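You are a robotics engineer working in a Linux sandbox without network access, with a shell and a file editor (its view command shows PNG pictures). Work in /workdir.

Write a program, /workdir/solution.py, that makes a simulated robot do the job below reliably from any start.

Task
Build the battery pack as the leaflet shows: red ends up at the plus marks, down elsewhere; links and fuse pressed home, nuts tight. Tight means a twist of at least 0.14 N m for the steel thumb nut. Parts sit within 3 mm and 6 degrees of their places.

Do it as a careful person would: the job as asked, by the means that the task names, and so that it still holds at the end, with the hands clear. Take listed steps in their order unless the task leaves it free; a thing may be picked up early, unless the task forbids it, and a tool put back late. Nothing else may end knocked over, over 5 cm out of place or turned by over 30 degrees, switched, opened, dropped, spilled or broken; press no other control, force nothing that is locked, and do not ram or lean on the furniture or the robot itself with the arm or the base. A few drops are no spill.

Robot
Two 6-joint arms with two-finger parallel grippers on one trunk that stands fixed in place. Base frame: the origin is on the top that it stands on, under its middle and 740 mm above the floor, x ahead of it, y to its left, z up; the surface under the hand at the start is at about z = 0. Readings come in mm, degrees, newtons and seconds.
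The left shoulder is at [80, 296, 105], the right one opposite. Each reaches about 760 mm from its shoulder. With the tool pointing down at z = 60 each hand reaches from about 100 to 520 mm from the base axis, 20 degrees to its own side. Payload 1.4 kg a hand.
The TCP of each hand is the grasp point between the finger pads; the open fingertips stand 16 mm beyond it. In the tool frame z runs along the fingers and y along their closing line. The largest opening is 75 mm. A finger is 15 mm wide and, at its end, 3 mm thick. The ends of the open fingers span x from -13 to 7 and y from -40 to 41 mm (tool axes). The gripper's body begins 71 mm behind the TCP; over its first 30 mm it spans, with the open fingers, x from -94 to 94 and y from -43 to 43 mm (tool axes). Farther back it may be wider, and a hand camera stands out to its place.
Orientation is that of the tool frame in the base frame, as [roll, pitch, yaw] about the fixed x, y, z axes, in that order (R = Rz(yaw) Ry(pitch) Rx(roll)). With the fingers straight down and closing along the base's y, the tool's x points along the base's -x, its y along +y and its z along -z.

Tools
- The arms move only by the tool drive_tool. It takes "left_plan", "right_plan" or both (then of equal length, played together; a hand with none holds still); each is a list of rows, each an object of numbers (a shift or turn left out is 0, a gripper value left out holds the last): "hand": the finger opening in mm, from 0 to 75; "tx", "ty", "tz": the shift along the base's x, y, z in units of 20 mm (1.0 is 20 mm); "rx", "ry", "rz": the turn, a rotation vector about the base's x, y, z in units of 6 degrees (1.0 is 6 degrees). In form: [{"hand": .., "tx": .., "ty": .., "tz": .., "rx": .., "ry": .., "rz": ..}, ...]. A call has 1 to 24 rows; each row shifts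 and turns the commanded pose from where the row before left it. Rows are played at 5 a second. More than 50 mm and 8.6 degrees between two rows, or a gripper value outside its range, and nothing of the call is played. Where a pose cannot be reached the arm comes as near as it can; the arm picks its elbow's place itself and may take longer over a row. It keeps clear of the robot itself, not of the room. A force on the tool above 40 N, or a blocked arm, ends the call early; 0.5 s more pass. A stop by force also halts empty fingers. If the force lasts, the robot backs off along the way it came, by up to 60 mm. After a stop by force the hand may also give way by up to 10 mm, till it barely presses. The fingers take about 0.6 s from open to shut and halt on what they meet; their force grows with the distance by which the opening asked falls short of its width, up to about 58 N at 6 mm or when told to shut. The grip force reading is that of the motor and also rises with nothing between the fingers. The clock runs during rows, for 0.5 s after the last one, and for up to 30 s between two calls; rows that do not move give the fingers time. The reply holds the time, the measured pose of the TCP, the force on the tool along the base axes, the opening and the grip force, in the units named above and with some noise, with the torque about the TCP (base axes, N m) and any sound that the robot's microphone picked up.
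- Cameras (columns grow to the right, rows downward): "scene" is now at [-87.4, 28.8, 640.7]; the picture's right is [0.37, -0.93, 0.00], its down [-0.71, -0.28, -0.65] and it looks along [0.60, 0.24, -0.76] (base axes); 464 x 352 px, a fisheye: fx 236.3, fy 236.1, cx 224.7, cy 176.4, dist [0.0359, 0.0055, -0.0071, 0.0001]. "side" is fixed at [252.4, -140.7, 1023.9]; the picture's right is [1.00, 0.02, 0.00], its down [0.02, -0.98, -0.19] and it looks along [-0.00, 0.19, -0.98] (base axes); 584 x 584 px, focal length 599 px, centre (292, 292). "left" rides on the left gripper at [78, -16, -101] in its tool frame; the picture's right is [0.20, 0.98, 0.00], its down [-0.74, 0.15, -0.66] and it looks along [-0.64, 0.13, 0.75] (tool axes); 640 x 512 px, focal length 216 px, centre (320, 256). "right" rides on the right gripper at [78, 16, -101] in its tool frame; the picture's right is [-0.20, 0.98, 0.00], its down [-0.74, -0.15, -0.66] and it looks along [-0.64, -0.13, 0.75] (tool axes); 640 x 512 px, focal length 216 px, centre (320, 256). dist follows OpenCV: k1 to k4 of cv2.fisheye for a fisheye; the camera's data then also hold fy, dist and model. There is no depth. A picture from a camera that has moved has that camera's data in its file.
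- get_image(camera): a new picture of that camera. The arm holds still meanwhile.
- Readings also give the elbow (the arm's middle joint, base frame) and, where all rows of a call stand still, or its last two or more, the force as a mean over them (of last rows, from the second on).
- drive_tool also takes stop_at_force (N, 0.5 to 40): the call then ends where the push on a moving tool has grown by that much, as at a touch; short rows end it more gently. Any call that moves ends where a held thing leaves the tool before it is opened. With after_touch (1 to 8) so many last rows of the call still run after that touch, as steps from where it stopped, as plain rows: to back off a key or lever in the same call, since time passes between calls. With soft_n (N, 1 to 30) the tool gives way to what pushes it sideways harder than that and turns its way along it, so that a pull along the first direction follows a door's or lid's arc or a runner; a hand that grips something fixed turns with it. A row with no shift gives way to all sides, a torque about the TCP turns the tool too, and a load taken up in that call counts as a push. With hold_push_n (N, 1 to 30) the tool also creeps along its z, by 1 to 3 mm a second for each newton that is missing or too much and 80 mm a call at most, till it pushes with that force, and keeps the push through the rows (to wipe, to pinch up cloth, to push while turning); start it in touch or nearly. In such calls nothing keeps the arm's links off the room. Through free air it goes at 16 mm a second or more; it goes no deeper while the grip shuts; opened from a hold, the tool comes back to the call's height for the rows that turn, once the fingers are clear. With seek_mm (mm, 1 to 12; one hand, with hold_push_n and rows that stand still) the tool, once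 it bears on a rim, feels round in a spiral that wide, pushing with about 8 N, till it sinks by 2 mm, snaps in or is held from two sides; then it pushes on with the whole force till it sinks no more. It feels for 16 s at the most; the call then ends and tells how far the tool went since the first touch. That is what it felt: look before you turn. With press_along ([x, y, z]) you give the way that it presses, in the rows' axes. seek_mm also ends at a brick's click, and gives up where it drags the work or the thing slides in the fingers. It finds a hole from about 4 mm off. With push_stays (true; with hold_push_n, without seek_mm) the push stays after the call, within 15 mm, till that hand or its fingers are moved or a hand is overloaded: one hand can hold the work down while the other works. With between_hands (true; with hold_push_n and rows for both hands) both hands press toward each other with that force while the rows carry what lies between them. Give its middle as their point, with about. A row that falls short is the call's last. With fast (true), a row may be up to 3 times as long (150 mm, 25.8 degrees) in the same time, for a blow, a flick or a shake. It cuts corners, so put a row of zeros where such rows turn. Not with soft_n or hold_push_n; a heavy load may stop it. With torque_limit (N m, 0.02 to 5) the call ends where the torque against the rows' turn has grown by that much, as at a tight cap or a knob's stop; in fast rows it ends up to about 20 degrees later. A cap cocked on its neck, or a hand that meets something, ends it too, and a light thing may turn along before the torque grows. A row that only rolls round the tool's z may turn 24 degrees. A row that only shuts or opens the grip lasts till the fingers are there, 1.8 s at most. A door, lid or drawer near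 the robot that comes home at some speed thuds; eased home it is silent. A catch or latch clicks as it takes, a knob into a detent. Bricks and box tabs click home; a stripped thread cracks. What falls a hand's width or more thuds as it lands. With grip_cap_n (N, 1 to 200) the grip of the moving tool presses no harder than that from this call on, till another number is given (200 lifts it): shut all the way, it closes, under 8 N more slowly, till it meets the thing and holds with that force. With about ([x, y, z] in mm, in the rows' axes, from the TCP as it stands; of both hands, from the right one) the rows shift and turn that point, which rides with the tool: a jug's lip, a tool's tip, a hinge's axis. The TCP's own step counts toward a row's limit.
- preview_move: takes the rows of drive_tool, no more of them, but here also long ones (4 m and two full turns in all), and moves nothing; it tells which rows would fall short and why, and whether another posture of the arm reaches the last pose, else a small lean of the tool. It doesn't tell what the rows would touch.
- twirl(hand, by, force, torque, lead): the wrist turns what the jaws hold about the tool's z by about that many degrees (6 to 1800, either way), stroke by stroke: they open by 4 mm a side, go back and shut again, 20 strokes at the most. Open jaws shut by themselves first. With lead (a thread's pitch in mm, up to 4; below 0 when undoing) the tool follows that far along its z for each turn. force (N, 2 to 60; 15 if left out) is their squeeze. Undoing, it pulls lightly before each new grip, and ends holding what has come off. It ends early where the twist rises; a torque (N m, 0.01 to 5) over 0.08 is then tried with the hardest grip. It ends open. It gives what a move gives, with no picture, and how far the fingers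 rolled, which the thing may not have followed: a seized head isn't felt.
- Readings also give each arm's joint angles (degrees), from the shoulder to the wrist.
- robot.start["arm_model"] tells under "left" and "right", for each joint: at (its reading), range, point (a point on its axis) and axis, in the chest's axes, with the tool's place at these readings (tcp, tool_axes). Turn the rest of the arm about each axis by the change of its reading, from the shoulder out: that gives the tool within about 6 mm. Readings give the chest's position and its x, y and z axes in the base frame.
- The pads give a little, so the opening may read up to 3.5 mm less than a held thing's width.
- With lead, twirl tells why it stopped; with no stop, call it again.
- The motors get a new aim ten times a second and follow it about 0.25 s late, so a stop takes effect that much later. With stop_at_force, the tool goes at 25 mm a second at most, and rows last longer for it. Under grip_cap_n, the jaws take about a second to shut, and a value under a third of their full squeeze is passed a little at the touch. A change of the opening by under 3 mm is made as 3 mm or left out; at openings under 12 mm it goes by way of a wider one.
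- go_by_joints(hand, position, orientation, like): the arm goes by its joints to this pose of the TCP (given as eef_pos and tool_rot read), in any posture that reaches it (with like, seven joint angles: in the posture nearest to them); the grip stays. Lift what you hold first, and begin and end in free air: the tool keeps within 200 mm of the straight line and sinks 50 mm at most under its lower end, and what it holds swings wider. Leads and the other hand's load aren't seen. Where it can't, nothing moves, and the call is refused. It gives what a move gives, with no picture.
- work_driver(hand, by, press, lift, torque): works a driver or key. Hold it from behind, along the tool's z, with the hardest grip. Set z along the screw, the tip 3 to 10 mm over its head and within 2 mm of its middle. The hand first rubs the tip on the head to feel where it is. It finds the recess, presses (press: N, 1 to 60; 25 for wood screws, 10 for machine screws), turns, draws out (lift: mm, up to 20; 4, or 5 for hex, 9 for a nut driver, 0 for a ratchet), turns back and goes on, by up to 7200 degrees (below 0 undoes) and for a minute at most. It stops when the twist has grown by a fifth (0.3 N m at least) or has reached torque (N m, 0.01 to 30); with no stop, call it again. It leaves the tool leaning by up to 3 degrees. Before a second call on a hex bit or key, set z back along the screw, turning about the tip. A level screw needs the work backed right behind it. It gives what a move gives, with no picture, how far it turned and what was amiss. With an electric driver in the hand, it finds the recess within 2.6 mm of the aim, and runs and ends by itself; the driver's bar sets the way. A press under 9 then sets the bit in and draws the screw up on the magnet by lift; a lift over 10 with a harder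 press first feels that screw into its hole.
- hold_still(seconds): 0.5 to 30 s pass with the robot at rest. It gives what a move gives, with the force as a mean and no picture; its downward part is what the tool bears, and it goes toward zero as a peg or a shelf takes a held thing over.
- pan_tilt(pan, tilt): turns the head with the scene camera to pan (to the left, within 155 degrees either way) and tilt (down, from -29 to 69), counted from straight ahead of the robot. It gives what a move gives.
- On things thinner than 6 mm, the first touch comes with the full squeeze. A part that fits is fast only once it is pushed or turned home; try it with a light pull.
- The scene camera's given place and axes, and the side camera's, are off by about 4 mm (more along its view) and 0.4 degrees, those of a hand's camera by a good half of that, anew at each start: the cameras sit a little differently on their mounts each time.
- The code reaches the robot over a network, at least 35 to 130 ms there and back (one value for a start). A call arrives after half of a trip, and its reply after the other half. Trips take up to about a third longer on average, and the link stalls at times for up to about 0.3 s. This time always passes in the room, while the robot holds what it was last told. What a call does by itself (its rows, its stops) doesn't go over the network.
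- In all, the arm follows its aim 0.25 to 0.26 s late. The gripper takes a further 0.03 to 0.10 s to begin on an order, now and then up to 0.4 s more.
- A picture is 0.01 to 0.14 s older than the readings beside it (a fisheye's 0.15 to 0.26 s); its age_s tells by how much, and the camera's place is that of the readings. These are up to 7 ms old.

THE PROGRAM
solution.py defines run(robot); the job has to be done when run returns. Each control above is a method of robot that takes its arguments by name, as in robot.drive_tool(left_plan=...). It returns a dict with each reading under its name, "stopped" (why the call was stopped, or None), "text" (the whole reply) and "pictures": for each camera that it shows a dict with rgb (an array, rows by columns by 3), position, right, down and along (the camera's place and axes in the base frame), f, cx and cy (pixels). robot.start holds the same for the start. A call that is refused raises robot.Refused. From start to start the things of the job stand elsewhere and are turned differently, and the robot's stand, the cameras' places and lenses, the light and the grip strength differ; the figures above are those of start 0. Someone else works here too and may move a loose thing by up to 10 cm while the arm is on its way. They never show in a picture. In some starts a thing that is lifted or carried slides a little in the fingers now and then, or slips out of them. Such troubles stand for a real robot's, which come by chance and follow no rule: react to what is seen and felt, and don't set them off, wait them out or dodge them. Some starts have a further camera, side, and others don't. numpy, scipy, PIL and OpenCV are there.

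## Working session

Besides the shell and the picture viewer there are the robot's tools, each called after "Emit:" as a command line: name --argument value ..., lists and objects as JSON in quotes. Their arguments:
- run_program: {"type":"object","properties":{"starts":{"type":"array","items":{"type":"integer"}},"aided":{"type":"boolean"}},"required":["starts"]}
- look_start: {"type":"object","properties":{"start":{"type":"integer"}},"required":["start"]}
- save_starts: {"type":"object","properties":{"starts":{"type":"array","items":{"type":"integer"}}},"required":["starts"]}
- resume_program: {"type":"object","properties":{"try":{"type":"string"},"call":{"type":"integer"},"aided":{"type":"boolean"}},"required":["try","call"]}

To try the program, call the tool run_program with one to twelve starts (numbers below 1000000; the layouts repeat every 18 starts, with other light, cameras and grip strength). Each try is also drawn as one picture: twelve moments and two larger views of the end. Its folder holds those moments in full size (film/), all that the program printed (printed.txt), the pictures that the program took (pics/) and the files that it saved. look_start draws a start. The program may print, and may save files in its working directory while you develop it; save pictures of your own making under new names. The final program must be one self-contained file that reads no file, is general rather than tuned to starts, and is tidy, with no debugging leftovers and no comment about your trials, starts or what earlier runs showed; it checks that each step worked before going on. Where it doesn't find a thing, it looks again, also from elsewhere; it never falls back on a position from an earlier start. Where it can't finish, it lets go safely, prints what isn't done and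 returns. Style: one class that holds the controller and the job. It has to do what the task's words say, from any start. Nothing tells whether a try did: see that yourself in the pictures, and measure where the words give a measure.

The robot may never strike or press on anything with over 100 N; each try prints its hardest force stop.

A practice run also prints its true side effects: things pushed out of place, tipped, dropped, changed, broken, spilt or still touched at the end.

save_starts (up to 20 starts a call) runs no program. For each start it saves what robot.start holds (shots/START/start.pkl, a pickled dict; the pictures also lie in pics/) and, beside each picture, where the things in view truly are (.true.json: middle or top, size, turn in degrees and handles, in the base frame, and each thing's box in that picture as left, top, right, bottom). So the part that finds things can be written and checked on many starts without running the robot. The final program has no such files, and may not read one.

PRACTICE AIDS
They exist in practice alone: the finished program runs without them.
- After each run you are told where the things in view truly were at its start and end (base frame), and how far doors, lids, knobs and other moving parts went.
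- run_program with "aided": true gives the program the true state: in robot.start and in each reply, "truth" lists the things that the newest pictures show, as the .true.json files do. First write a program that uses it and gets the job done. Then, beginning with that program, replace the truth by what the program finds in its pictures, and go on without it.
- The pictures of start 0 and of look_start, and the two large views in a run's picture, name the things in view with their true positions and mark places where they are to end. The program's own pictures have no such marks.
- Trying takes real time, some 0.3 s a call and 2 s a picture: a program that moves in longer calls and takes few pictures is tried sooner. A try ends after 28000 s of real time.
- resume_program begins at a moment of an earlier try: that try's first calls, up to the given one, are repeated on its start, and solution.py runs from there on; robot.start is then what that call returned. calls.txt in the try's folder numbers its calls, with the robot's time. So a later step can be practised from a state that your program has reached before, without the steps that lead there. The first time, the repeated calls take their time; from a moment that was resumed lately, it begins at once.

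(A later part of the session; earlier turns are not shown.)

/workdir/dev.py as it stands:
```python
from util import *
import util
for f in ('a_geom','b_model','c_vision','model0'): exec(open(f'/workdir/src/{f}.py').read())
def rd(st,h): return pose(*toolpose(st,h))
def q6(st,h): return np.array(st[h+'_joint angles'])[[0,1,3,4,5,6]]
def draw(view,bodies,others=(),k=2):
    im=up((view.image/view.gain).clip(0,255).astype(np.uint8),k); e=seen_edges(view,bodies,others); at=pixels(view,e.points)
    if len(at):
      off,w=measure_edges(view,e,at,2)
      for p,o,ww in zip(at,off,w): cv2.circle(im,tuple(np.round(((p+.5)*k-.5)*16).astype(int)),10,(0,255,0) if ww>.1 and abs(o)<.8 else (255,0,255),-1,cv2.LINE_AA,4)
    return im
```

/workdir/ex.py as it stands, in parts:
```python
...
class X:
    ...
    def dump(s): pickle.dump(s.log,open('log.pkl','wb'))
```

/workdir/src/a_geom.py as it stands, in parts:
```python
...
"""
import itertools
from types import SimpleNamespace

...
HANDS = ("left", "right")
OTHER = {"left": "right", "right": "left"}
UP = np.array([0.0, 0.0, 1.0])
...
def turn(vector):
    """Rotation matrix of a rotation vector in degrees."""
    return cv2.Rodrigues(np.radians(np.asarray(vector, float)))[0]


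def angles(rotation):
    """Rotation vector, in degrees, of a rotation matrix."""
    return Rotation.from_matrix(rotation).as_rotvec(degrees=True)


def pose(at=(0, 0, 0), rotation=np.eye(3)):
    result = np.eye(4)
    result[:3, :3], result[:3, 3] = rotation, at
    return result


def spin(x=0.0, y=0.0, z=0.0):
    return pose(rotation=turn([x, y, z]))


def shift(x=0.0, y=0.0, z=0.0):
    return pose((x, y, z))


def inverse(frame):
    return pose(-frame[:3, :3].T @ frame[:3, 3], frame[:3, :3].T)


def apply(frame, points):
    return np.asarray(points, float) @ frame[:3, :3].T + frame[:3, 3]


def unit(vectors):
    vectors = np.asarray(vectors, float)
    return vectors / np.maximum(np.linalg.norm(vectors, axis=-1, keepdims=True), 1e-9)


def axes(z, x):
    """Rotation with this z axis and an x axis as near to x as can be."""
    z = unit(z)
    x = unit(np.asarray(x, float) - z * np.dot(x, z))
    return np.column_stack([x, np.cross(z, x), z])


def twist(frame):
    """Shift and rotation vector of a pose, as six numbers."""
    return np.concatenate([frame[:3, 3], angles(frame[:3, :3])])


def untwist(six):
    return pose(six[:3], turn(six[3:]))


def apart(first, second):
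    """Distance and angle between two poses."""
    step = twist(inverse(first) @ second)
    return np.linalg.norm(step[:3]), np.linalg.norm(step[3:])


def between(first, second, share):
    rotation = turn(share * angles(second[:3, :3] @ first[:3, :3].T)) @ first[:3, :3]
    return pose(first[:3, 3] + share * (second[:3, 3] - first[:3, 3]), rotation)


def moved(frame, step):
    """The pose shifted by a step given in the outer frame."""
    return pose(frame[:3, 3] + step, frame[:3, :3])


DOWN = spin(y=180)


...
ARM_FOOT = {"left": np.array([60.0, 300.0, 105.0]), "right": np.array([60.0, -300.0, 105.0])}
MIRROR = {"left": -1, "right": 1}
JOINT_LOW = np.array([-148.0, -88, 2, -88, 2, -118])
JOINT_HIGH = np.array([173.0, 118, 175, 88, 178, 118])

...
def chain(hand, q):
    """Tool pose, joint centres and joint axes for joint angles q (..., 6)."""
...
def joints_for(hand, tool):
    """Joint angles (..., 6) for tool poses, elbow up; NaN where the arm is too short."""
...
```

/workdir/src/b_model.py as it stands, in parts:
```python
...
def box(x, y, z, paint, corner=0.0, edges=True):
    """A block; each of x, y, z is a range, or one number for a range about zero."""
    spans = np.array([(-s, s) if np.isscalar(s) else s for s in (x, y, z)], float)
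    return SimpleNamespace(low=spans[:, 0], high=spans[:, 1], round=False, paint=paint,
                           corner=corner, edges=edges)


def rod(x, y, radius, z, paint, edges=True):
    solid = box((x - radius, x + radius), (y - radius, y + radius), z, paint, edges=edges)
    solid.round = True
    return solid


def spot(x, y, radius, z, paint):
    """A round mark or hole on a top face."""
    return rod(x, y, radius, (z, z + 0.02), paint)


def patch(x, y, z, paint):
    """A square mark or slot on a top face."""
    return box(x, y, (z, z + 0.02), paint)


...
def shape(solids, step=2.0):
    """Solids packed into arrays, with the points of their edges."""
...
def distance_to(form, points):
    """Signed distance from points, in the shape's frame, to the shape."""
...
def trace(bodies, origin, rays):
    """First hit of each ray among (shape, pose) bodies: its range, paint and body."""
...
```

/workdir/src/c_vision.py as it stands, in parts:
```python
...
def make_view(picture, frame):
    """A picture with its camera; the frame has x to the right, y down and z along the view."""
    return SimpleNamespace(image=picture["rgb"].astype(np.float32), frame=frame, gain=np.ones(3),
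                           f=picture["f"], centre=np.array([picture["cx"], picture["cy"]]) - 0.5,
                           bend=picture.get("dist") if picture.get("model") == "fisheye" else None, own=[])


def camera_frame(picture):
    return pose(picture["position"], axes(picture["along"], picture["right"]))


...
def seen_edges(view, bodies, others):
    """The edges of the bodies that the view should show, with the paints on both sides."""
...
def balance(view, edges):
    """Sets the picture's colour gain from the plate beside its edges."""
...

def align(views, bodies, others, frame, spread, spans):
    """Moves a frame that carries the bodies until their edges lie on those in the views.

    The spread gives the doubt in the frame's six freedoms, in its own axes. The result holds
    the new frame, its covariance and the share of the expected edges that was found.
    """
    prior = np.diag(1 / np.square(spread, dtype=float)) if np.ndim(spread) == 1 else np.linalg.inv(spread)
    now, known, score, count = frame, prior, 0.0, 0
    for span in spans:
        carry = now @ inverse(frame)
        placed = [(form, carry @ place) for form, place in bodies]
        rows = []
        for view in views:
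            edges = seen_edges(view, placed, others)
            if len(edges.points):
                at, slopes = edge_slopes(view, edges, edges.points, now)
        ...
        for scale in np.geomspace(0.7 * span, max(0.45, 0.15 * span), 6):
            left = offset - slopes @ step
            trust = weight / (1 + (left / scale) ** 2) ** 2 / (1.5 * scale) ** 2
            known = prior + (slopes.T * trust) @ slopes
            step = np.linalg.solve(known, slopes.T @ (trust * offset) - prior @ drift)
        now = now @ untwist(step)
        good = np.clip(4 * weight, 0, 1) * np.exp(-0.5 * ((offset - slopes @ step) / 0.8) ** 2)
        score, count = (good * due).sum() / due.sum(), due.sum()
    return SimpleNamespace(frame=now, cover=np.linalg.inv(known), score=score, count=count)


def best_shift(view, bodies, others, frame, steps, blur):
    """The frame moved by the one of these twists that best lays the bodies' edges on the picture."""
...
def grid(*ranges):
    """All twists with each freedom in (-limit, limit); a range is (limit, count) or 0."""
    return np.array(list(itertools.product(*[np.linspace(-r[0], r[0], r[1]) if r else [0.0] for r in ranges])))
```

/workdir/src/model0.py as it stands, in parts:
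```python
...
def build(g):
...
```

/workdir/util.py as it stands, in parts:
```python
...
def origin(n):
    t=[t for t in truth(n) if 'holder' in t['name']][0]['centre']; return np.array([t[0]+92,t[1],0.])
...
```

View /workdir/v/a.png

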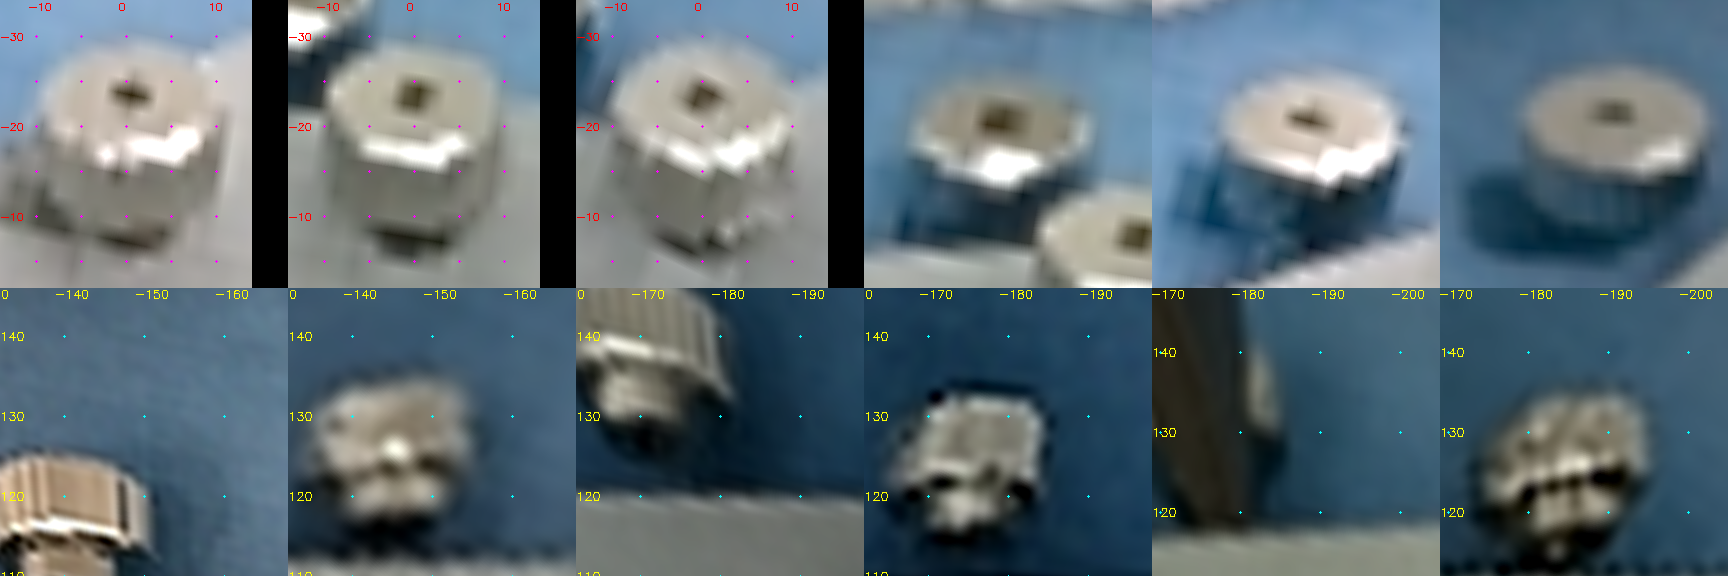

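```bash
cd /workdir; python - <<'E'
s=open('src/a_geom.py').read()
s=s.replace("import itertools\n","import functools\nimport heapq\nimport itertools\n")
s=s.replace('''def inverse(frame):
    return pose(-frame[:3, :3].T @ frame[:3, 3], frame[:3, :3].T)


def apply(frame, points):
    return np.asarray(points, float) @ frame[:3, :3].T + frame[:3, 3]
''','''inverse = np.linalg.inv


def apply(frame, points):
    """Points carried by a pose, or by each of a stack of poses."""
    offset = frame[:3, 3] if frame.ndim == 2 else frame[:, None, :3, 3]
    return np.asarray(points, float) @ np.swapaxes(frame[..., :3, :3], -1, -2) + offset
''')
s=s.replace("return np.concatenate([frame[:3, 3], angles(frame[:3, :3])])","return np.concatenate([frame[..., :3, 3], angles(frame[..., :3, :3])], -1)")
s=s.replace('''    return pose(frame[:3, 3] + step, frame[:3, :3])


DOWN = spin(y=180)
''','''    return pose(step) @ frame


def carry_cover(cover, frame):
    """The covariance of a twist, restated for a frame that rides at this pose."""
    back, lever = frame[:3, :3].T, np.radians(np.cross(np.eye(3), frame[:3, 3])).T
    slopes = np.block([[back, back @ lever], [0 * back, back]])
    return slopes @ cover @ slopes.T


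def doubt(*spreads):
    """Covariance from standard deviations: one for the shifts and one for the turns, or all six."""
    return np.diag(np.square(np.repeat(spreads, 6 // len(spreads)), dtype=float))


def cheapest(start, onward, patience):
    """Best-first search that tests a step only when its turn has come.

    onward(state) yields (cost, least cost still to come, key, test); the test returns the next
    state or None. A state with the key None is a goal. The result is (cost, states) or None.
    """
    heap, reached, order = [(0.0, 0, 0.0, "start", lambda: start, [])], set(), itertools.count(1)
    while heap and patience > 0:
        _, _, spent, key, test, trail = heapq.heappop(heap)
        if key in reached:
            continue
        patience -= 1
        state = test()
        if state is None:
            continue
        if key is None:
            return spent, trail[1:] + [state]
        reached.add(key)
        for cost, rest, step_key, step_test in onward(state):
            heapq.heappush(heap, (spent + cost + rest, next(order), spent + cost, step_key, step_test, trail + [state]))
    return None
''')
s=s.replace("JOINT_LOW = np.array([-148.0, -88, 2, -88, 2, -118])\nJOINT_HIGH = np.array([173.0, 118, 175, 88, 178, 118])",
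"JOINT_LOW = np.array([-110.0, -85, 8, -87, 14, -116])\nJOINT_HIGH = np.array([110.0, 112, 168, 87, 166, 116])\nJOINT_MIDDLE = np.array([20.0, 30, 80, 50, 90, 0])\nPARKED = np.array([-20.0, -22, 42, 78, 90, 0])")
s=s.rstrip()+'''


def joint_room(q):
    """Degrees that are left to the nearest joint limit; negative where there is no posture."""
    return np.nan_to_num(np.minimum(q - JOINT_LOW, JOINT_HIGH - q).min(-1), nan=-99.0)


# How the true arm departs from its readings. Each joint has an offset, a scale error and a sag
# under the hand's weight; the foot is shifted and tilted; the tool sits a little askew.
FLAW_SPREAD = np.array([3.0] * 6 + [0.7] * 6 + [0.3, 0.3, 0.3, 0.5, 0.5, 0.3]
                       + [7, 7, 5, 1.3, 1.3, 0.3] + [1.5, 1.5, 1.5, 0.3, 0.3, 0.3])


def flaw_terms(hand, q):
    """What the offset, the scale error and the sag of each joint are multiplied by."""
    tool, centres, lines = chain(hand, q)
    weight = (tool @ [-35.0, 0, -100, 1])[..., None, :3]
    return np.stack([1 + 0 * q, (q - JOINT_MIDDLE) / 57, np.cross(lines, weight - centres)[..., 2] / 100], -2)


def joint_flaws(hand, q, flaws):
    return (flaw_terms(hand, q) * flaws[:18].reshape(3, 6)).sum(-2)


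def foot_flaw(hand, flaws):
    return pose(ARM_FOOT[hand]) @ untwist(flaws[18:24]) @ pose(-ARM_FOOT[hand])


def flawed_chain(hand, q, flaws):
    """Like chain, but where the arm truly is when it reads q."""
    tool, centres, lines = chain(hand, q + joint_flaws(hand, q, flaws))
    foot = foot_flaw(hand, flaws)
    return foot @ tool @ untwist(flaws[24:]), apply(foot, centres), lines @ foot[:3, :3].T


def flaw_slopes(hand, q, flaws):
    """True tool poses for postures (n, 6), and their twists per unit of each flaw."""
    tool, centres, lines = flawed_chain(hand, q, flaws)
    at, rotation, every = tool[:, None, :3, 3], tool[:, :3, :3], np.tile(np.eye(3), (len(q), 1, 1))

    def swung(ways, pivots):
        return np.concatenate([np.radians(np.cross(ways, at - pivots)) @ rotation, ways @ rotation], -1)

    joints = (flaw_terms(hand, q)[..., None] * swung(lines, centres)[:, None]).reshape(len(q), 18, 6)
    slopes = [joints, np.concatenate([rotation, 0 * rotation], -1), swung(every, ARM_FOOT[hand]),
              np.tile(np.eye(6), (len(q), 1, 1))]
    return tool, np.concatenate(slopes, 1).transpose(0, 2, 1)


def fit_flaws(hand, sightings, flaws):
    """The flaws that best explain sightings (posture, true tool pose, weight), and their covariance."""
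    q, seen, weights = (np.array(column) for column in zip(*sightings))
    for _ in range(3):
        tool, slopes = flaw_slopes(hand, q, flaws)
        miss = twist(inverse(tool) @ seen)
        trust = weights / (1 + np.einsum("ni,nij,nj->n", miss, weights, miss) / 60)[:, None, None] ** 0.5
        weighted = (trust @ slopes).reshape(-1, len(flaws)).T
        known = np.diag(FLAW_SPREAD ** -2) + weighted @ slopes.reshape(-1, len(flaws))
        flaws = flaws + np.linalg.solve(known, weighted @ miss.ravel() - flaws / FLAW_SPREAD ** 2)
    return flaws, inverse(known)
'''
open('src/a_geom.py','w').write(s)
s=open('src/b_model.py').read()
s=s.replace('#MODEL','''def clearance(centres, radii, bodies, far=16.0):
    """Least gap between each set of balls (sets, balls, 3) and the bodies; far at the most."""
    gaps = np.full(len(centres), far)
    low, high = centres - (radii[:, None] + far), centres + (radii[:, None] + far)
    set_low, set_high = low.min(1), high.max(1)
    for form, frame in bodies:
        middle = apply(frame, (form.least + form.most) / 2)
        half = np.abs(frame[:3, :3]) @ (form.most - form.least) / 2
        sets = np.flatnonzero(((set_low < middle + half) & (set_high > middle - half)).all(1) & (gaps > -20))
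        if len(sets):
            row, ball = np.nonzero(((low[sets] < middle + half) & (high[sets] > middle - half)).all(2))
            local = (centres[sets[row], ball] - frame[:3, 3]) @ frame[:3, :3]
            np.minimum.at(gaps, sets[row], distance_to(form, local) - radii[ball])
    return gaps


def ball_gaps(centres, radii, others, other_radii):
    """Least gap between each set of balls (sets, balls, 3) and one other set."""
    gaps = np.empty(len(centres))
    for k, balls in enumerate(centres):
        squares = (balls ** 2).sum(1)[:, None] + (others ** 2).sum(1) - 2 * balls @ others.T
        gaps[k] = (np.sqrt(np.abs(squares)) - radii[:, None] - other_radii).min()
    return gaps
''')
open('src/b_model.py','w').write(s)
E
cat > src/b2_things.py <<'E'


# ---------------------------------------------------------------- the workplace and the parts

SEATS = [(x, y) for x in (18, -18) for y in (42, 14, -14, -42)]
ROWS, STUDS = (42, 14, -14, -42), (72, -72)
PLATE_TOP, BASE_TOP, SEAT_FLOOR, SHOULDER, STUD_TOP = 10.0, 27.0, 16.0, 73.0, 104.5
MARK_X, FUSE_Y = 34.5, -38.0
PLUS_LAYOUT = [(x > 0) == (y in (14, -42)) for x, y in SEATS]


def base_shape(plus):
    """The pack's base in its fixture, with a red or white mark beside each seat."""
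    return shape(
        [box(42, 85, (PLATE_TOP, BASE_TOP), "black", 5)] + [spot(x, y, 9.4, BASE_TOP, "pit") for x, y in SEATS]
        + [spot(np.sign(x) * MARK_X, y, 5.4, BASE_TOP, "red" if red else "mark") for (x, y), red in zip(SEATS, plus)]
        + [box(sorted((s * 43.2, s * 50.6)), 50.6, (PLATE_TOP, 20), "rail", 1) for s in (-1, 1)]
        + [box(24.8, sorted((s * 86.1, s * 93.6)), (PLATE_TOP, 20), "rail", 1) for s in (-1, 1)], 3)


FIXTURE = [
    shape([box((-129.6, 109.4), 269.5, (6.9, 9.9), "plate", 6), box((-129, 109), 269, (0, 7), "shade", edges=False)], 5),
    shape([box((-102.1, 82.1), (162.8, 247.2), (PLATE_TOP, 22), "black", 4)], 4),
    shape([box((-93, -71), (y - 7, y + 7), (PLATE_TOP, 18), "black", 1) for y in (-130, -168, -206, -244)]
          + [box((-2, 10), (-245, -219), (PLATE_TOP, 18), "black", 1)], 2.5)]
FITTINGS = [
    shape([solid for y in STUDS for solid in (rod(0, y, 5.2, (BASE_TOP, SHOULDER), "steel", False),
                                              rod(0, y, 2.5, (SHOULDER, STUD_TOP), "steel", False))]),
    shape([rod(x, y, 2, (PLATE_TOP, 16), "steel", False) for x in (24, -20) for y in (-136, -176)]),
    shape([box((62, 98), (y - 3, y + 3), (PLATE_TOP, 18), "black", edges=False) for y in (-58, 58)])]
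TABLE = shape([box((-400, 400), (-900, 595), (-30, 0), "mat", edges=False)])
ROOM = [shape([box((52, 420), (268, 600), (335, 520), "paper", edges=False)]),
        shape([box((390, 420), 900, (0, 900), "paper", edges=False)]),
        shape([box((-90, 60), (-565, -372), (0, 22), "yellow", edges=False)]),
        shape([box((-330, 400), (-900, -610), (0, 70), "green", edges=False)])]
LEAFLET = shape([box((0, 6), 215, (0, 320), "paper", edges=False)])
STAND = shape([rod(0, 0, 52, (0, 30), "hand", False), rod(0, 0, 34, (30, 700), "hand", False)]
              + [box((24, 96), (y - 105, y + 105), (0, 22), "hand", edges=False) for y in (-300, 300)]
              + [rod(60, y, 42, (22, 90), "hand", False) for y in (-300, 300)])

SHAPES = {
    "cell": shape([rod(0, 0, 9, (0, 56), "cell"), rod(0, 0, 9, (56, 63.5), "red"),
                   rod(0, 0, 4, (63.5, 65), "steel", False)], 2),
    "holder": shape([box(29.9, 82, (0.2, 8), "white", 3)] + [spot(x, y, 9.5, 8, "shade") for x, y in SEATS]
                    + [spot(0, y, 2.9, 8, "shade") for y in STUDS]
                    + [patch(5.2, (y - 3.2, y + 3.2), 8, "shade") for y in ROWS], 2.5),
    "link": shape([box(23.6, 6.2, (0.3, 9.7), "orange", 0.5), box(4.8, 2.9, (-7.9, 0.4), "orange")], 1.5),
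    "spacer": shape([rod(0, 0, 5.5, (0, 14), "black")], 1.2),
    "board": shape([box(20, 82, (0, 1.6), "green", 1), box(4, (FUSE_Y - 10, FUSE_Y + 10), (1.6, 9.6), "black"),
                    box((-1.5, 13.7), (41.6, 50.6), (1.6, 10.3), "yellow"),
                    box(12.6, 14.6, (1.6, 13.6), "fins", edges=False)], 2),
    "nut": shape([rod(0, 0, 9.4, (5, 14), "steel"), rod(0, 0, 6, (0, 5), "steel"), spot(0, 0, 2.3, 14, "black")], 1.2),
    "fuse": shape([box(9.2, 2.7, (0, 11.1), "fuse"), box(2.3, 2.15, (-7.2, 0), "fuse"),
                   box(8.2, 0.5, (-7, 0), "steel", edges=False)], 1)}
NEEDED = {"cell": 8, "holder": 1, "link": 4, "spacer": 2, "board": 1, "nut": 2, "fuse": 1}


# ---------------------------------------------------------------- the gripper

TIP, FINGER_FRONT, OPEN = 16.0, 7.0, 74.0


def finger_back(z):
    return np.interp(z, [-58, -50, -36, -18, -5, 6, 16], [-94, -75, -52, -34, -22, -13, -5])


def finger_thickness(z):
    return np.interp(z, [-55, -30, -5, 16], [22, 15, 6.5, 3])


@functools.lru_cache(maxsize=None)
def gripper_shape(width):
    """The gripper as a camera sees it, a little oversize."""
    solids = [box((-94, 8), 45, (-100, -64), "hand", edges=False), rod(-44, 0, 31, (-200, -100), "hand", False)]
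    levels = [-64, -52, -40, -29, -19, -10, -3, 3, 8, 12, 16.5]
    for low, high in zip(levels, levels[1:]):
        for side in (-1, 1):
            span = sorted((side * (width / 2 + 0.2), side * (width / 2 + finger_thickness(low) + 0.5)))
            solids.append(box((finger_back(low), FINGER_FRONT + 0.5), span, (low, high), "hand", edges=False))
    return shape(solids)


@functools.lru_cache(maxsize=None)
def gripper_balls(hand, width):
    """Balls that fill the gripper and its camera: centres in the tool frame, and radii."""
    balls, z = [], TIP - 1.6
    while z > -62:
        radius = finger_thickness(z) / 2
        back, front = finger_back(z) + 1.2 * radius, FINGER_FRONT - radius
        for x in np.linspace(back, front, int((front - back) / (1.7 * radius)) + 2):
            balls += [(x, side * (width / 2 + radius), z, radius + 0.04 * (TIP - 2 - z)) for side in (-1, 1)]
        z -= 1.6 * radius
    balls += [(x, y, -82, 23) for x in (-78, -54, -31, -8) for y in (-29, 0, 29)]
    balls += [(-44, 0, z, 36) for z in (-115, -145, -175)] + [(x, 0, -120, 15) for x in (0, 22, 44, 66)]
    balls.append((90, 16 * MIRROR[hand], -115, 26))
    balls = np.array(balls)
    return balls[:, :3], balls[:, 3]


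ARM_RADII = np.array([42.0] * 6 + [46] + [36] * 5 + [42, 38, 38, 36, 36])


def arm_balls(centres, lines):
    """Centres of balls along the links of an arm; see ARM_RADII."""
    shoulder, elbow, knuckle, wrist = (centres[..., k, None, :] for k in (1, 2, 3, 4))
    shares, motor = np.arange(6)[:, None] / 6, 38 * lines[..., 4, None, :]
    return np.concatenate([shoulder + shares * (elbow - shoulder), elbow + shares * (knuckle - elbow),
                           knuckle, (knuckle + wrist) / 2, wrist, wrist + motor, wrist - motor], -2)
E
python - <<'E'
import re
s=open('/workdir/src/c_vision.py').read()
s=s.replace('''def align(views, bodies, others, frame, spread, spans):''','''def align(views, bodies, others, frame, cover, spans):''')
s=s.replace("The spread gives the doubt in the frame's six freedoms, in its own axes. The result holds\n    the new frame,","The covariance gives the doubt in the frame's six freedoms, in its own axes. The result holds\n    the new frame,")
s=s.replace("    prior = np.diag(1 / np.square(spread, dtype=float)) if np.ndim(spread) == 1 else np.linalg.inv(spread)\n","    prior = inverse(cover)\n").replace("np.linalg.inv(known)","inverse(known)")
open('/workdir/src/c_vision.py','w').write(s)
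E
cat > src/e1_motion.py <<'E'


class Setback(Exception):
    """A step did not go as planned; the part is looked for and tried anew."""


class PackBuilder:
    """Drives both arms, keeps a model of the table and builds the pack."""

    def __init__(self, robot):
        self.robot = robot
        self.random = np.random.default_rng(1)
        self.world = shift(320)
        self.arms = {hand: SimpleNamespace(
            flaws=np.zeros(len(FLAW_SPREAD)), flaw_cover=np.diag(FLAW_SPREAD ** 2), sightings=[], nudge=None,
            gains=[], part=None) for hand in HANDS}
        self.note(robot.start)
        for hand, arm in self.arms.items():
            arm.given_mount = inverse(arm.read) @ camera_frame(robot.start["pictures"][hand])
            arm.mount = arm.given_mount
        self.plus = PLUS_LAYOUT
        self.base = base_shape(self.plus)
        self.leaflet = shift(145) @ spin(y=14)
        self.parts, self.views, self.surveyed = [], [], False

    # ------------------------------------------------------------ where the arms are

    def note(self, reply):
        """Takes the readings from a reply of the robot."""
        self.reply = reply
        for hand, arm in self.arms.items():
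            rotation = Rotation.from_euler("xyz", reply[hand + "_tool_rot"], degrees=True).as_matrix()
            arm.read, arm.width = pose(reply[hand + "_eef_pos"], rotation), reply[hand + "_width"]
            arm.q = joints_for(hand, arm.read)
        return reply

    def nudge(self, hand, q):
        """What the last picture showed beyond the model of the arm; it fades as the arm moves on."""
        if self.arms[hand].nudge is None:
            return np.eye(4)
        there, miss = self.arms[hand].nudge
        return untwist(miss * np.exp(-np.sum((q - there) ** 2) / 35 ** 2))

    def tool(self, hand):
        """The true pose of the tool in the world."""
        arm = self.arms[hand]
        return inverse(self.world) @ flawed_chain(hand, arm.q, arm.flaws)[0] @ self.nudge(hand, arm.q)

    def postures(self, hand, tools):
        """The joint readings at which the model of the arm has these tool poses."""
        flaws = self.arms[hand].flaws
        true = joints_for(hand, inverse(foot_flaw(hand, flaws)) @ self.world @ tools @ inverse(untwist(flaws[24:])))
        return true - joint_flaws(hand, true - joint_flaws(hand, true - flaws[:6], flaws), flaws)

    def posture(self, hand, tool):
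        q = self.postures(hand, tool)
        if joint_room(q) < -1.5:
            raise Setback("the %s hand does not reach there" % hand)
        return self.postures(hand, tool @ inverse(self.nudge(hand, q)))

    # ------------------------------------------------------------ what is in the way

    def landmarks(self):
        return [(form, np.eye(4)) for form in [self.base] + FIXTURE]

    def scenery(self):
        fixed = [(form, np.eye(4)) for form in [TABLE] + FITTINGS + ROOM]
        return fixed + [(LEAFLET, self.leaflet), (STAND, inverse(self.world))]

    def resting(self, but=None):
        """The parts that no hand holds."""
        return [(part.form, part.frame) for part in self.parts if part is not but and part.hand is None]

    def obstacles(self, but=None):
        unseen = [] if self.surveyed else [(shape([box((-300, 200), 420, (0, 78), "mat", edges=False)]), np.eye(4))]
        return self.landmarks() + self.scenery() + self.resting(but) + unseen

    def balls(self, hand, q, width, load=None):
        """Balls that fill the arm at postures (n, 6), with a load of (shape, pose in the tool)."""
        tool, centres, lines = flawed_chain(hand, q, self.arms[hand].flaws)
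        local, radii = gripper_balls(hand, round(width))
        if load is not None:
            points = load[0].points[::len(load[0].points) // 60 + 1]
            local, radii = np.vstack([local, apply(load[1], points)]), np.r_[radii, np.full(len(points), 1.5)]
        points = np.concatenate([apply(tool, local), arm_balls(centres, lines)[:, 2:]], 1)
        return apply(inverse(self.world), points), np.r_[radii, ARM_RADII[2:]]

    def load(self, hand):
        part = self.arms[hand].part
        return None if part is None else (part.form, part.in_hand)

    def gaps(self, hand, q, width, bodies):
        """Clearance of the arm with its load, at postures (n, 6), from the bodies and the other arm."""
        other = self.arms[OTHER[hand]]
        centres, radii = self.balls(hand, q, width, self.load(hand))
        theirs, their_radii = self.balls(OTHER[hand], other.q[None], other.width, self.load(OTHER[hand]))
        gaps = clearance(centres, radii, bodies)
        near = ball_gaps(centres[:, ::6], radii[::6], theirs[0, ::3], their_radii[::3]) < 130
        gaps[near] = np.minimum(gaps[near], ball_gaps(centres[near], radii, theirs[0], their_radii))
        return gaps

    # ------------------------------------------------------------ moving

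    def drive(self, hand, rows, **options):
        """Plays rows with one hand; returns why the robot stopped them, if it did."""
        return self.note(self.robot.drive_tool(**{hand + "_plan": rows}, **options))["stopped"]

    def rows_through(self, hand, postures, pace):
        """Rows that lead through these postures by at most pace mm each."""
        rows, last = [], self.arms[hand].read
        for goal in chain(hand, np.array(postures))[0]:
            step = np.r_[goal[:3, 3] - last[:3, 3], angles(goal[:3, :3] @ last[:3, :3].T)]
            count = int(max(np.linalg.norm(step[:3]) / pace, np.linalg.norm(step[3:]) / min(8, pace / 2))) + 1
            rows += [dict(zip(("tx", "ty", "tz", "rx", "ry", "rz"), (step / count / np.repeat([20, 6], 3)).tolist()))
                     for _ in range(count)]
            last = goal
        return rows

    def follow(self, hand, postures, pace, width=None, **options):
        rows = self.rows_through(hand, postures, pace)
        if width is not None:
            rows[0]["hand"] = float(width)
        for first in range(0, len(rows), 24):
            stopped = self.drive(hand, rows[first:first + 24], **options)
            if stopped:
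                return stopped
        return None

    def steps(self, hand, start, goal, pace):
        """Postures on the straight line of the joints, about pace mm apart."""
        tools = chain(hand, np.linspace(start, goal, 7))[0]
        moves = twist(inverse(tools[:-1]) @ tools[1:])
        length = 6 * max(np.linalg.norm(moves[:, :3], axis=1).max(), 4 * np.linalg.norm(moves[:, 3:], axis=1).max())
        return np.linspace(start, goal, int(length / pace) + 2)[1:]

    def route(self, hand, goal, width):
        """Postures to pass on a way to the goal that keeps clear of everything."""
        start, bodies = self.arms[hand].q, self.obstacles()
        ends = np.array([start, goal])
        end_gaps, end_places = self.gaps(hand, ends, width, bodies), chain(hand, ends)[0][:, :3, 3]

        def clear(q):
            away = np.linalg.norm(chain(hand, q)[0][:, None, :3, 3] - end_places, axis=2)
            return self.gaps(hand, q, width, bodies) >= np.minimum(13, (end_gaps - 1.5 + 0.12 * away).min(1))

        def length(a, b):
            return np.linalg.norm((a - b) * (1, 1, 0.8, 0.6, 0.6, 0.4), axis=-1)

        if clear(self.steps(hand, start, goal, 9)).all():
            return [goal]
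        middle = (start + goal) / 2
        lifts = [(0, -lift, bend * lift, tip * lift, 0, 0) for lift in (7, 15, 28) for bend, tip in ((0, 0), (-0.8, 1))]
        nodes = np.vstack([q + lifts for q in (start, middle, goal)] + [
            PARKED, middle - (0, 20, 10, 0, 0, 0) + self.random.normal(size=(60, 6)) * (22, 20, 20, 25, 20, 25)])
        nodes = nodes[joint_room(nodes) > 1]
        nodes = np.vstack([goal, nodes[clear(nodes)]])

        def onward(here):
            for k, node in enumerate(nodes):
                yield (length(here, node) + 3, 1.5 * length(node, goal), k or None,
                       lambda node=node: node if clear(self.steps(hand, here, node, 9)).all() else None)

        found = cheapest(start, onward, 400)
        if found is None:
            raise Setback("no clear way for the %s hand" % hand)
        return found[1]

    def travel(self, hand, goal, width=None):
        """Takes the arm through free air to a posture, setting the opening on the way."""
        arm = self.arms[hand]
        if width is None and np.abs(goal - arm.q).max() < 1:
            return
        stops = [arm.q] + self.route(hand, goal, max(arm.width, width or 0))
        path = [q for a, b in zip(stops, stops[1:]) for q in [*self.steps(hand, a, b, 30), b]]
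        stopped = self.follow(hand, path, 45, width)
        if stopped:
            raise Setback("the %s hand was stopped on its way: %s" % (hand, stopped))

    def slide(self, hand, tool, pace=10, **options):
        """Moves the tool along a straight line; returns why it was stopped, if it was."""
        start = self.tool(hand)
        count = int(apart(start, tool)[0] / 25) + 1
        path = [self.posture(hand, between(start, tool, (k + 1) / count)) for k in range(count)]
        return self.follow(hand, path, pace, **options)

    def settle(self, hand, tool, within=0.4, point=(0, 0, TIP)):
        """Nudges the tool, against the friction of the joints, until a point of it is in place."""
        for _ in range(7):
            now = self.tool(hand)
            if np.linalg.norm(apply(now, point) - apply(tool, point)) < within and apart(now, tool)[1] < 0.7:
                return
            self.slide(hand, tool)

    def park(self, hand):
        if np.abs(self.arms[hand].q - PARKED).max() > 4:
            self.travel(hand, PARKED)
E
cat > src/e2_look.py <<'E'

    # ------------------------------------------------------------ taking pictures

    def find_fixture(self):
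        """Finds the fixture with the head's camera; this sets the world frame."""
        for pan, tilt in ((0, 60), (-20, 55), (20, 55), (0, 45)):
            self.note(self.robot.pan_tilt(pan=pan, tilt=tilt))
            picture = self.robot.get_image(camera="scene")["pictures"]["scene"]
            found = fixture_in(make_view(picture, camera_frame(picture)), self.landmarks())
            if found.score > 0.35:
                self.world = found.frame
                return
        raise Setback("the fixture is not in sight")

    def hand_bodies(self, hand):
        """A gripper and what it holds, as bodies in the world."""
        tool, part = self.tool(hand), self.arms[hand].part
        held = [] if part is None else [(part.form, tool @ part.in_hand)]
        return [(gripper_shape(round(self.arms[hand].width)), tool)] + held

    def look(self, hand):
        """Takes a picture and works out from the fixture in it where the hand truly is."""
        arm = self.arms[hand]
        picture = self.robot.get_image(camera=hand)["pictures"][hand]
        arm.read = camera_frame(picture) @ inverse(arm.given_mount)
        arm.q, arm.nudge = joints_for(hand, arm.read), None
        view = make_view(picture, np.eye(4))
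        view.hand, view.gain = hand, np.median(arm.gains[-9:], axis=0) if arm.gains else np.full(3, 0.85)
        slopes = flaw_slopes(hand, arm.q[None], arm.flaws)[1][0]
        cover = slopes @ arm.flaw_cover @ slopes.T + doubt(0.8, 0.15)
        others = self.scenery() + self.resting() + self.hand_bodies(OTHER[hand])
        found = register(view, self.tool(hand), arm.mount, self.hand_bodies(hand), self.landmarks(), others, cover)
        view.cover, view.sure = found.cover, found.sure
        if found.sure:
            arm.gains.append(view.gain)
            arm.sightings.append((arm.q, self.world @ found.frame, inverse(found.cover + doubt(0.35, 0.07))))
            arm.flaws, arm.flaw_cover = fit_flaws(hand, arm.sightings[-150:], arm.flaws)
            arm.nudge = arm.q, twist(inverse(self.tool(hand)) @ found.frame)
        view.tool = self.tool(hand)
        view.frame, view.own = view.tool @ arm.mount, self.hand_bodies(hand)
        return view

    def viewpoint(self, hand, point, distance, unlike=(), width=OPEN):
        """A posture from which the camera sees the point, unlike the given directions; or None."""
        arm, cameras, ways = self.arms[hand], [], []
        aim = pose(rotation=axes(arm.mount[:3, :3].T @ (-0.3, 0, 1), (1, 0, 0)))
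        for heading, lean, roll in itertools.product(range(0, 360, 30), (12, 30, 48), range(0, 360, 30)):
            way = turn((0, 0, heading)) @ turn((0, lean, 0)) @ UP
            cameras.append(pose(point + distance * way, axes(-way, (1, 0, 0))) @ spin(z=roll))
            ways.append(way)
        q, ways = self.postures(hand, np.array(cameras) @ inverse(arm.mount @ aim)), np.array(ways)
        cost = np.linalg.norm(q - arm.q, axis=1) / 60 + np.abs(q[:, 5]) / 60 + np.abs(q[:, 4] - 90) / 50 - 2 * ways[:, 2]
        for other in unlike:
            cost += 4 * np.exp(-np.sum((ways - other) ** 2, axis=1) / 0.45 ** 2)
        order = [k for k in np.argsort(cost) if joint_room(q[k]) > 4]
        bodies = self.obstacles()
        for first in range(0, len(order), 20):
            some = order[first:first + 20]
            hidden = trace(bodies[:len(bodies) - (not self.surveyed)], point, ways[some])[0]
            good = (self.gaps(hand, q[some], width, bodies) > 15) & ((hidden > distance) | (hidden < 12))
            if good.any():
                return q[some[good.argmax()]]
        return None

    def look_at(self, hand, point, distance, unlike=()):
        """Goes to see a point, from farther off if need be; returns the view or None."""
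        width = None if self.arms[hand].part or self.arms[hand].width > OPEN - 3 else OPEN
        for extra in (0, 50, 110, 190):
            goal = self.viewpoint(hand, np.array(point, float), distance + extra, unlike, width or self.arms[hand].width)
            if goal is not None:
                self.travel(hand, goal, width)
                return self.look(hand)
        return None

    def survey(self):
        """Pictures of the whole workplace from both hands."""
        views = []
        tours = {"left": [(0, 40), (-20, 110), (90, 130), (80, 250), (-20, 270), (-130, 250), (-130, 130), (-60, 40)],
                 "right": [(0, -60), (90, -30), (80, -160), (10, -190), (20, -290), (-130, -300), (-220, -230),
                           (-200, -110), (-80, -150)]}
        for hand in HANDS:
            self.park(hand)
        for hand, tour in tours.items():
            ways = []
            for x, y in tour:
                view = self.look_at(hand, (x, y, 30), 215, ways[-2:])
                if view is not None:
                    views.append(view)
                    ways.append(unit(view.frame[:3, 3] - (x, y, 30)))
            self.park(hand)
        return views
E
cat >> src/c_vision.py <<'E'


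def fixture_in(view, landmarks):
    """Searches a wide view, given in the base frame, for the fixture standing on the table."""
    frame, table = shift(320), [(TABLE, shift(320))]
    for steps, blur in ((grid((120, 21), (270, 46), 0, 0, 0, (8, 5)), 2.5), (grid((10, 7), (10, 7), 0, 0, 0, (3, 7)), 1.5)):
        frame = best_shift(view, [(form, frame) for form, _ in landmarks], table, frame, steps, blur)
    bodies = [(form, frame) for form, _ in landmarks]
    balance(view, seen_edges(view, bodies, table))
    found = align([view], bodies, table, frame, doubt(8, 8, 6, 0.5, 0.5, 3), (3, 2, 2))
    found.frame = pose(found.frame[:3, 3] * (1, 1, 0), axes(UP, found.frame[:3, 0]))
    return found


def register(view, tool, mount, riders, landmarks, others, cover):
    """The pose of a hand's tool at which the landmarks lie where its camera's view shows them."""
    riders = [(form, inverse(tool) @ frame) for form, frame in riders]

    def put(frame):
        view.frame, view.own = frame @ mount, [(form, frame @ place) for form, place in riders]
        return frame

    def undo(frame, apparent):
        return put(frame @ inverse(apparent) @ frame)

    spread = np.sqrt(np.diag(cover))
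    blur = spread[:3].max() + 4 * spread[3:].max()
    gain = view.gain
    for search in (True,) if blur > 6 else (False, True):
        now = put(tool)
        if search:
            now = undo(now, best_shift(view, landmarks, others, now, grid(0, 0, 0, (10, 17), (10, 17), (7.5, 7)), 4))
            now = undo(now, best_shift(view, landmarks, others, now, grid((8, 5), (8, 5), (10, 3), *[(2, 3)] * 3), 3))
        balance(view, seen_edges(view, landmarks, others))
        found = align([view], landmarks, others, now, doubt(10, 4) if search else 3 * cover,
                      (8, 6, 4, 3, 2, 2) if search else (5, 3, 2) if blur > 2.5 else (3, 2))
        found.frame = undo(now, found.frame)
        miss = twist(inverse(tool) @ found.frame)
        found.sure = found.score > 0.5 and found.count > 50 and miss @ np.linalg.solve(cover, miss) < 120
        if found.sure:
            return found
        view.gain = gain
        if found.count < 120:
            break
    return SimpleNamespace(frame=put(tool), cover=cover, sure=False, score=found.score, count=found.count)
E
cat > build.py <<'E'
import glob,sys
core=''.join(open(f).read() for f in sorted(glob.glob('/workdir/src/[a-z]*_*.py'),key=lambda f:(f.split('/')[-1][0],f.split('/')[-1][1]!='_',f)))
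open('/workdir/core.py','w').write(core)
if len(sys.argv)>1: open('/workdir/solution.py','w').write(core+(open(f'/workdir/tails/{sys.argv[1]}.py').read() if sys.argv[1]!='final' else ''))
E
mkdir -p tails old; mv src/model0.py t[1-7].py dev.py old/; python build.py; python - <<'E'
from util import *
from core import *
import time
np.set_printoptions(suppress=True,precision=1)
print(len(gripper_balls('left',30)[1]), chain('left',PARKED)[0].round(2), chain('left',PARKED)[1])
for n in list(range(18))+[18,21,26,32]:
    p=load(n)['pictures']['scene']; t=time.time()
    f=fixture_in(make_view(p,camera_frame(p)),[(x,np.eye(4)) for x in [base_shape(PLUS_LAYOUT)]+FIXTURE])
    print(n,twist(f.frame)[[0,1,5]]-np.r_[origin(n)[:2],0],'%.2f %.1fs'%(f.score,time.time()-t),end=' | ')
E
```

```text
140 [[ -0.1  -0.3   0.9 230.1]
 [ -0.1   0.9   0.3 361.9]
 [ -1.    0.   -0.1 523.8]
 [  0.    0.    0.    1. ]] [[ 60.  300.  105. ]
 [ 78.8 306.8 105. ]
 [-14.1 273.  349.8]
 [ 11.6 282.4 600.5]
 [ 80.4 307.4 590.2]
 [ 80.4 307.4 590.2]]
0 [ 9.5  0.7 -0. ] 0.76 0.5s | 1 [ 1.2  3.8 -0.3] 0.77 0.4s | 2 [-1.3  3.4  0.1] 0.81 0.4s | 3 [ 2.3  6.1 -0.2] 0.74 0.4s | 4 [ 3.3  2.4 -0.1] 0.71 0.4s | 5 [-9.2 -5.2  0.2] 0.80 0.4s | 6 [ 0.8 -3.   0.1] 0.80 0.4s | 7 [-1.7  2.8  0.1] 0.76 0.4s | 8 [-6.6 -5.6 -0.1] 0.80 0.4s | 9 [ 6.3 -6.9  0. ] 0.78 0.4s | 10 [-0.1  2.9 -0.1] 0.77 0.4s | 11 [-2.2 -2.7  0.1] 0.78 0.4s | 12 [-0.5  2.4  0.2] 0.77 0.4s | 13 [ 0.2 -7.1 -0.3] 0.76 0.4s | 14 [-3.5 -1.9  0.3] 0.78 0.4s | 15 [ 1.9 -6.6 -0.4] 0.76 0.4s | 16 [-6.  -8.2 -0.6] 0.74 0.5s | 17 [1.  1.7 0.1] 0.79 0.4s | 18 [ 5.1  7.8 -0.2] 0.80 0.4s | 21 [3.4 5.5 0.1] 0.71 0.4s | 26 [-0.2 -6.4  0.1] 0.77 0.4s | 32 [ 2.7 -2.8  0.3] 0.75 0.4s | 
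```

```bash
cd /workdir; python - <<'E'
from core import *
np.set_printoptions(suppress=True,precision=0)
for r,z,p in ((230,190,150),(250,200,145),(220,170,155),(260,220,140)):
    q=joints_for('left',pose((60+r,300,z))@spin(y=p)); print(r,z,p,q,chain('left',q)[1][2:5].tolist().__repr__()[:0],chain('left',q)[1][2:5].ravel())
E
cat > devlog.py <<'E'
import pickle,time,sys,os,contextlib,traceback
import numpy as np
class Tap:
    """wraps robot: counts calls, logs replies"""
    def __init__(s,robot): s._r=robot; s.start=robot.start; s.Refused=robot.Refused; s.n=0; s.t=0; s.npic=0; s.real=0
    def __getattr__(s,name):
        f=getattr(s._r,name)
        def call(**k):
            t=time.time(); r=f(**k); s.n+=1; s.real+=time.time()-t; s.t=r.get('time',s.t); s.npic+=name=='get_image'; s.last=r
            if r.get('stopped'): print('   [stop]',name,r['stopped'])
            return r
        return call
def pack(v):
    import copy
    v=copy.copy(v); v.image=v.image.astype(np.uint8); return v
def logged(fn):
    def run(robot):
        with open('out.txt','w',buffering=1) as f, contextlib.redirect_stdout(f):
            np.set_printoptions(suppress=True,precision=2,linewidth=200); tap=Tap(robot)
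            try: fn(tap)
            except Exception: traceback.print_exc(file=f); print('CRASH',traceback.format_exc()[-300:],file=sys.__stdout__)
        print('calls',tap.n,'pics',tap.npic,'sim %.0f cpu %.0f wait %.0f'%(tap.t,time.process_time(),tap.real))
    return run
E
cat > tails/survey.py <<'E'

import sys; sys.path.insert(0,'/workdir')
from devlog import *
_reg=register
def register(view,tool,*a):
    t=time.process_time(); f=_reg(view,tool,*a); print('reg',f.sure,'%.2f %d'%(f.score,f.count),twist(inverse(tool)@f.frame),'%.2fs'%(time.process_time()-t)); return f
@logged
def run(robot):
    b=PackBuilder(robot); b.find_fixture(); print(twist(b.world))
    fingers=[]
    for h in HANDS: b.park(h)
    for h,y in (('left',120),('right',-150)):
        T=pose((-10,y,140),axes(turn((0,0,np.degrees(np.arctan2(*(apply(b.world,(-10,y,0))-ARM_FOOT[h])[1::-1]))))@(0.45,0,-1),(0,0,1)))
        T=pose(T[:3,3],axes(T[:3,2],-T[:3,0]*-1))
        b.travel(h,b.posture(h,T),75)
        for w in (75,44,18,0):
            b.drive(h,[{'hand':w}]+[{}]*2); v=b.look(h); v.width=b.arms[h].width; fingers.append(pack(v))
        b.park(h)
    views=b.survey()
    for h in HANDS: print(b.arms[h].flaws)
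    pickle.dump(dict(views=[pack(v) for v in views],fingers=fingers,arms=b.arms,world=b.world),open('survey.pkl','wb'))
E
```

```text
230 190 150 [ -0. -25. 111.  64.  90.  -0.]  [-33. 300. 344. 207. 300. 420. 244. 300. 356.]
250 200 145 [ -0. -25. 111.  59.  90.  -0.]  [-32. 300. 344. 208. 300. 422. 250. 300. 362.]
220 170 155 [ -0. -24. 114.  65.  90.  -0.]  [-27. 300. 346. 218. 300. 407. 249. 300. 340.]
260 220 140 [ -0. -26. 109.  57.  90.  -0.]  [-37. 300. 342. 199. 300. 433. 246. 300. 376.]
```

```bash
cd /workdir; sed -i 's/PARKED = np.array(\[-20.0, -22, 42, 78, 90, 0\])/PARKED = np.array([-22.0, -32, 116, 66, 90, 0])/' src/a_geom.py; python build.py survey; python -c "
from core import *
print(chain('left',PARKED)[0].round(2))"
```

```text
[[-8.0000e-01 -3.7000e-01  4.6000e-01  2.4557e+02]
 [-3.2000e-01  9.3000e-01  1.9000e-01  3.7497e+02]
 [-5.0000e-01  0.0000e+00 -8.7000e-01  1.8372e+02]
 [ 0.0000e+00  0.0000e+00  0.0000e+00  1.0000e+00]]
```

Emit:
run_program --starts '[2,3]'

```text
start 2: the program ran to its end; ended at 7 s after 4 calls; force stops 0; side effects: none; picture: runs/007_start2/film.png
truly, at the start (base frame, mm): light blue lithium cell middle [157.0, 216.0, 33.0], turned -172.0 degrees; light blue lithium cell middle [324.0, 229.0, 33.0], turned -121.0 degrees; light blue lithium cell middle [168.0, 168.0, 43.0], turned 29.0 degrees; light blue lithium cell middle [174.0, 82.0, 43.0], turned 89.0 degrees; light blue lithium cell middle [431.0, 139.0, 33.0], turned -92.0 degrees; light blue lithium cell middle [321.0, 72.0, 43.0], turned 80.0 degrees; light blue lithium cell middle [388.0, 151.0, 43.0], turned 17.0 degrees; light blue lithium cell middle [428.0, 102.0, 33.0], turned -71.0 degrees; white cell holder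 middle [203.0, -60.0, 22.0], turned -90.0 degrees; black spacer middle [433.0, -19.0, 7.0], turned -38.0 degrees; black spacer middle [366.0, 50.0, 17.0], turned -167.0 degrees; protection board middle [375.0, -60.0, 25.0], turned -90.0 degrees; orange link middle [66.0, -164.0, 7.0], turned 28.0 degrees; orange link middle [334.0, -383.0, 7.0], turned 177.0 degrees; orange link middle [239.0, -188.0, 17.0], turned -24.0 degrees; steel thumb nut middle [332.0, -260.0, 17.0], turned 150.0 degrees
truly, at the end (base frame, mm): light blue lithium cell middle [157.0, 216.0, 33.0], turned -172.0 degrees; light blue lithium cell middle [324.0, 229.0, 33.0], turned -121.0 degrees; light blue lithium cell middle [168.0, 168.0, 43.0], turned 29.0 degrees; light blue lithium cell middle [174.0, 82.0, 43.0], turned 89.0 degrees; light blue lithium cell middle [431.0, 139.0, 33.0], turned -92.0 degrees; light blue lithium cell middle [321.0, 72.0, 43.0], turned 80.0 degrees; light blue lithium cell middle [388.0, 151.0, 43.0], turned 17.0 degrees; light blue lithium cell middle [428.0, 102.0, 33.0], turned -71.0 degrees; white cell holder middle [203.0, -60.0, 22.0], turned -90.0 degrees; black spacer middle [433.0, -19.0, 7.0], turned -38.0 degrees; black spacer middle [366.0, 50.0, 17.0], turned -167.0 degrees; protection board middle [375.0, -60.0, 25.0], turned -90.0 degrees; orange link middle [66.0, -164.0, 7.0], turned 28.0 degrees; orange link middle [334.0, -383.0, 7.0], turned 177.0 degrees; orange link middle [239.0, -188.0, 17.0], turned -24.0 degrees; steel thumb nut middle [332.0, -260.0, 17.0], turned 150.0 degrees
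CRASH un
    try: fn(tap)
         ~~^^^^^
  File "solution.py", line 1058, in run
    b.travel(h,b.posture(h,T),75)
               ~~~~~~~~~^^^^^
  File "solution.py", line 814, in posture
    raise Setback("the %s hand does not reach there" % hand)
<run_path>.Setback: the left hand does not reach there

calls 4 pics 1 sim 6 cpu 1 wait 5

start 3: the program ran to its end; ended at 7 s after 4 calls; force stops 0; side effects: none; picture: runs/007_start3/film.png
truly, at the start (base frame, mm): light blue lithium cell middle [224.0, 8.0, 43.0], turned -4.0 degrees; light blue lithium cell middle [312.0, 23.0, 43.0], turned 38.0 degrees; light blue lithium cell middle [222.0, 91.0, 43.0], turned -134.0 degrees; light blue lithium cell middle [241.0, -27.0, 43.0], turned 45.0 degrees; light blue lithium cell middle [358.0, 67.0, 43.0], turned -90.0 degrees; light blue lithium cell middle [333.0, -46.0, 43.0], turned 89.0 degrees; light blue lithium cell middle [367.0, -40.0, 43.0], turned 41.0 degrees; light blue lithium cell middle [443.0, 2.0, 43.0], turned -172.0 degrees; white cell holder middle [253.0, -160.0, 22.0], turned -90.0 degrees; black spacer middle [468.0, -295.0, 7.0], turned -77.0 degrees; black spacer middle [387.0, -373.0, 17.0], turned 79.0 degrees; protection board middle [460.0, -117.0, 16.0], turned -89.0 degrees; orange link middle [287.0, -299.0, 17.0], turned -51.0 degrees; orange link middle [338.0, -440.0, 7.0], turned -93.0 degrees; orange link middle [149.0, -334.0, 7.0], turned 148.0 degrees; orange link middle [217.0, -532.0, 7.0], turned -130.0 degrees
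truly, at the end (base frame, mm): light blue lithium cell middle [224.0, 8.0, 43.0], turned -4.0 degrees; light blue lithium cell middle [312.0, 23.0, 43.0], turned 38.0 degrees; light blue lithium cell middle [222.0, 91.0, 43.0], turned -134.0 degrees; light blue lithium cell middle [241.0, -27.0, 43.0], turned 45.0 degrees; light blue lithium cell middle [358.0, 67.0, 43.0], turned -90.0 degrees; light blue lithium cell middle [333.0, -46.0, 43.0], turned 89.0 degrees; light blue lithium cell middle [367.0, -40.0, 43.0], turned 41.0 degrees; light blue lithium cell middle [443.0, 2.0, 43.0], turned -172.0 degrees; white cell holder middle [253.0, -160.0, 22.0], turned -90.0 degrees; black spacer middle [468.0, -295.0, 7.0], turned -77.0 degrees; black spacer middle [387.0, -373.0, 17.0], turned 79.0 degrees; protection board middle [460.0, -117.0, 16.0], turned -89.0 degrees; orange link middle [287.0, -299.0, 17.0], turned -51.0 degrees; orange link middle [338.0, -440.0, 7.0], turned -93.0 degrees; orange link middle [149.0, -334.0, 7.0], turned 148.0 degrees; orange link middle [217.0, -532.0, 7.0], turned -130.0 degrees
CRASH un
    try: fn(tap)
         ~~^^^^^
  File "solution.py", line 1058, in run
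    b.travel(h,b.posture(h,T),75)
               ~~~~~~~~~^^^^^
  File "solution.py", line 814, in posture
    raise Setback("the %s hand does not reach there" % hand)
<run_path>.Setback: the left hand does not reach there

calls 4 pics 1 sim 6 cpu 1 wait 5
```

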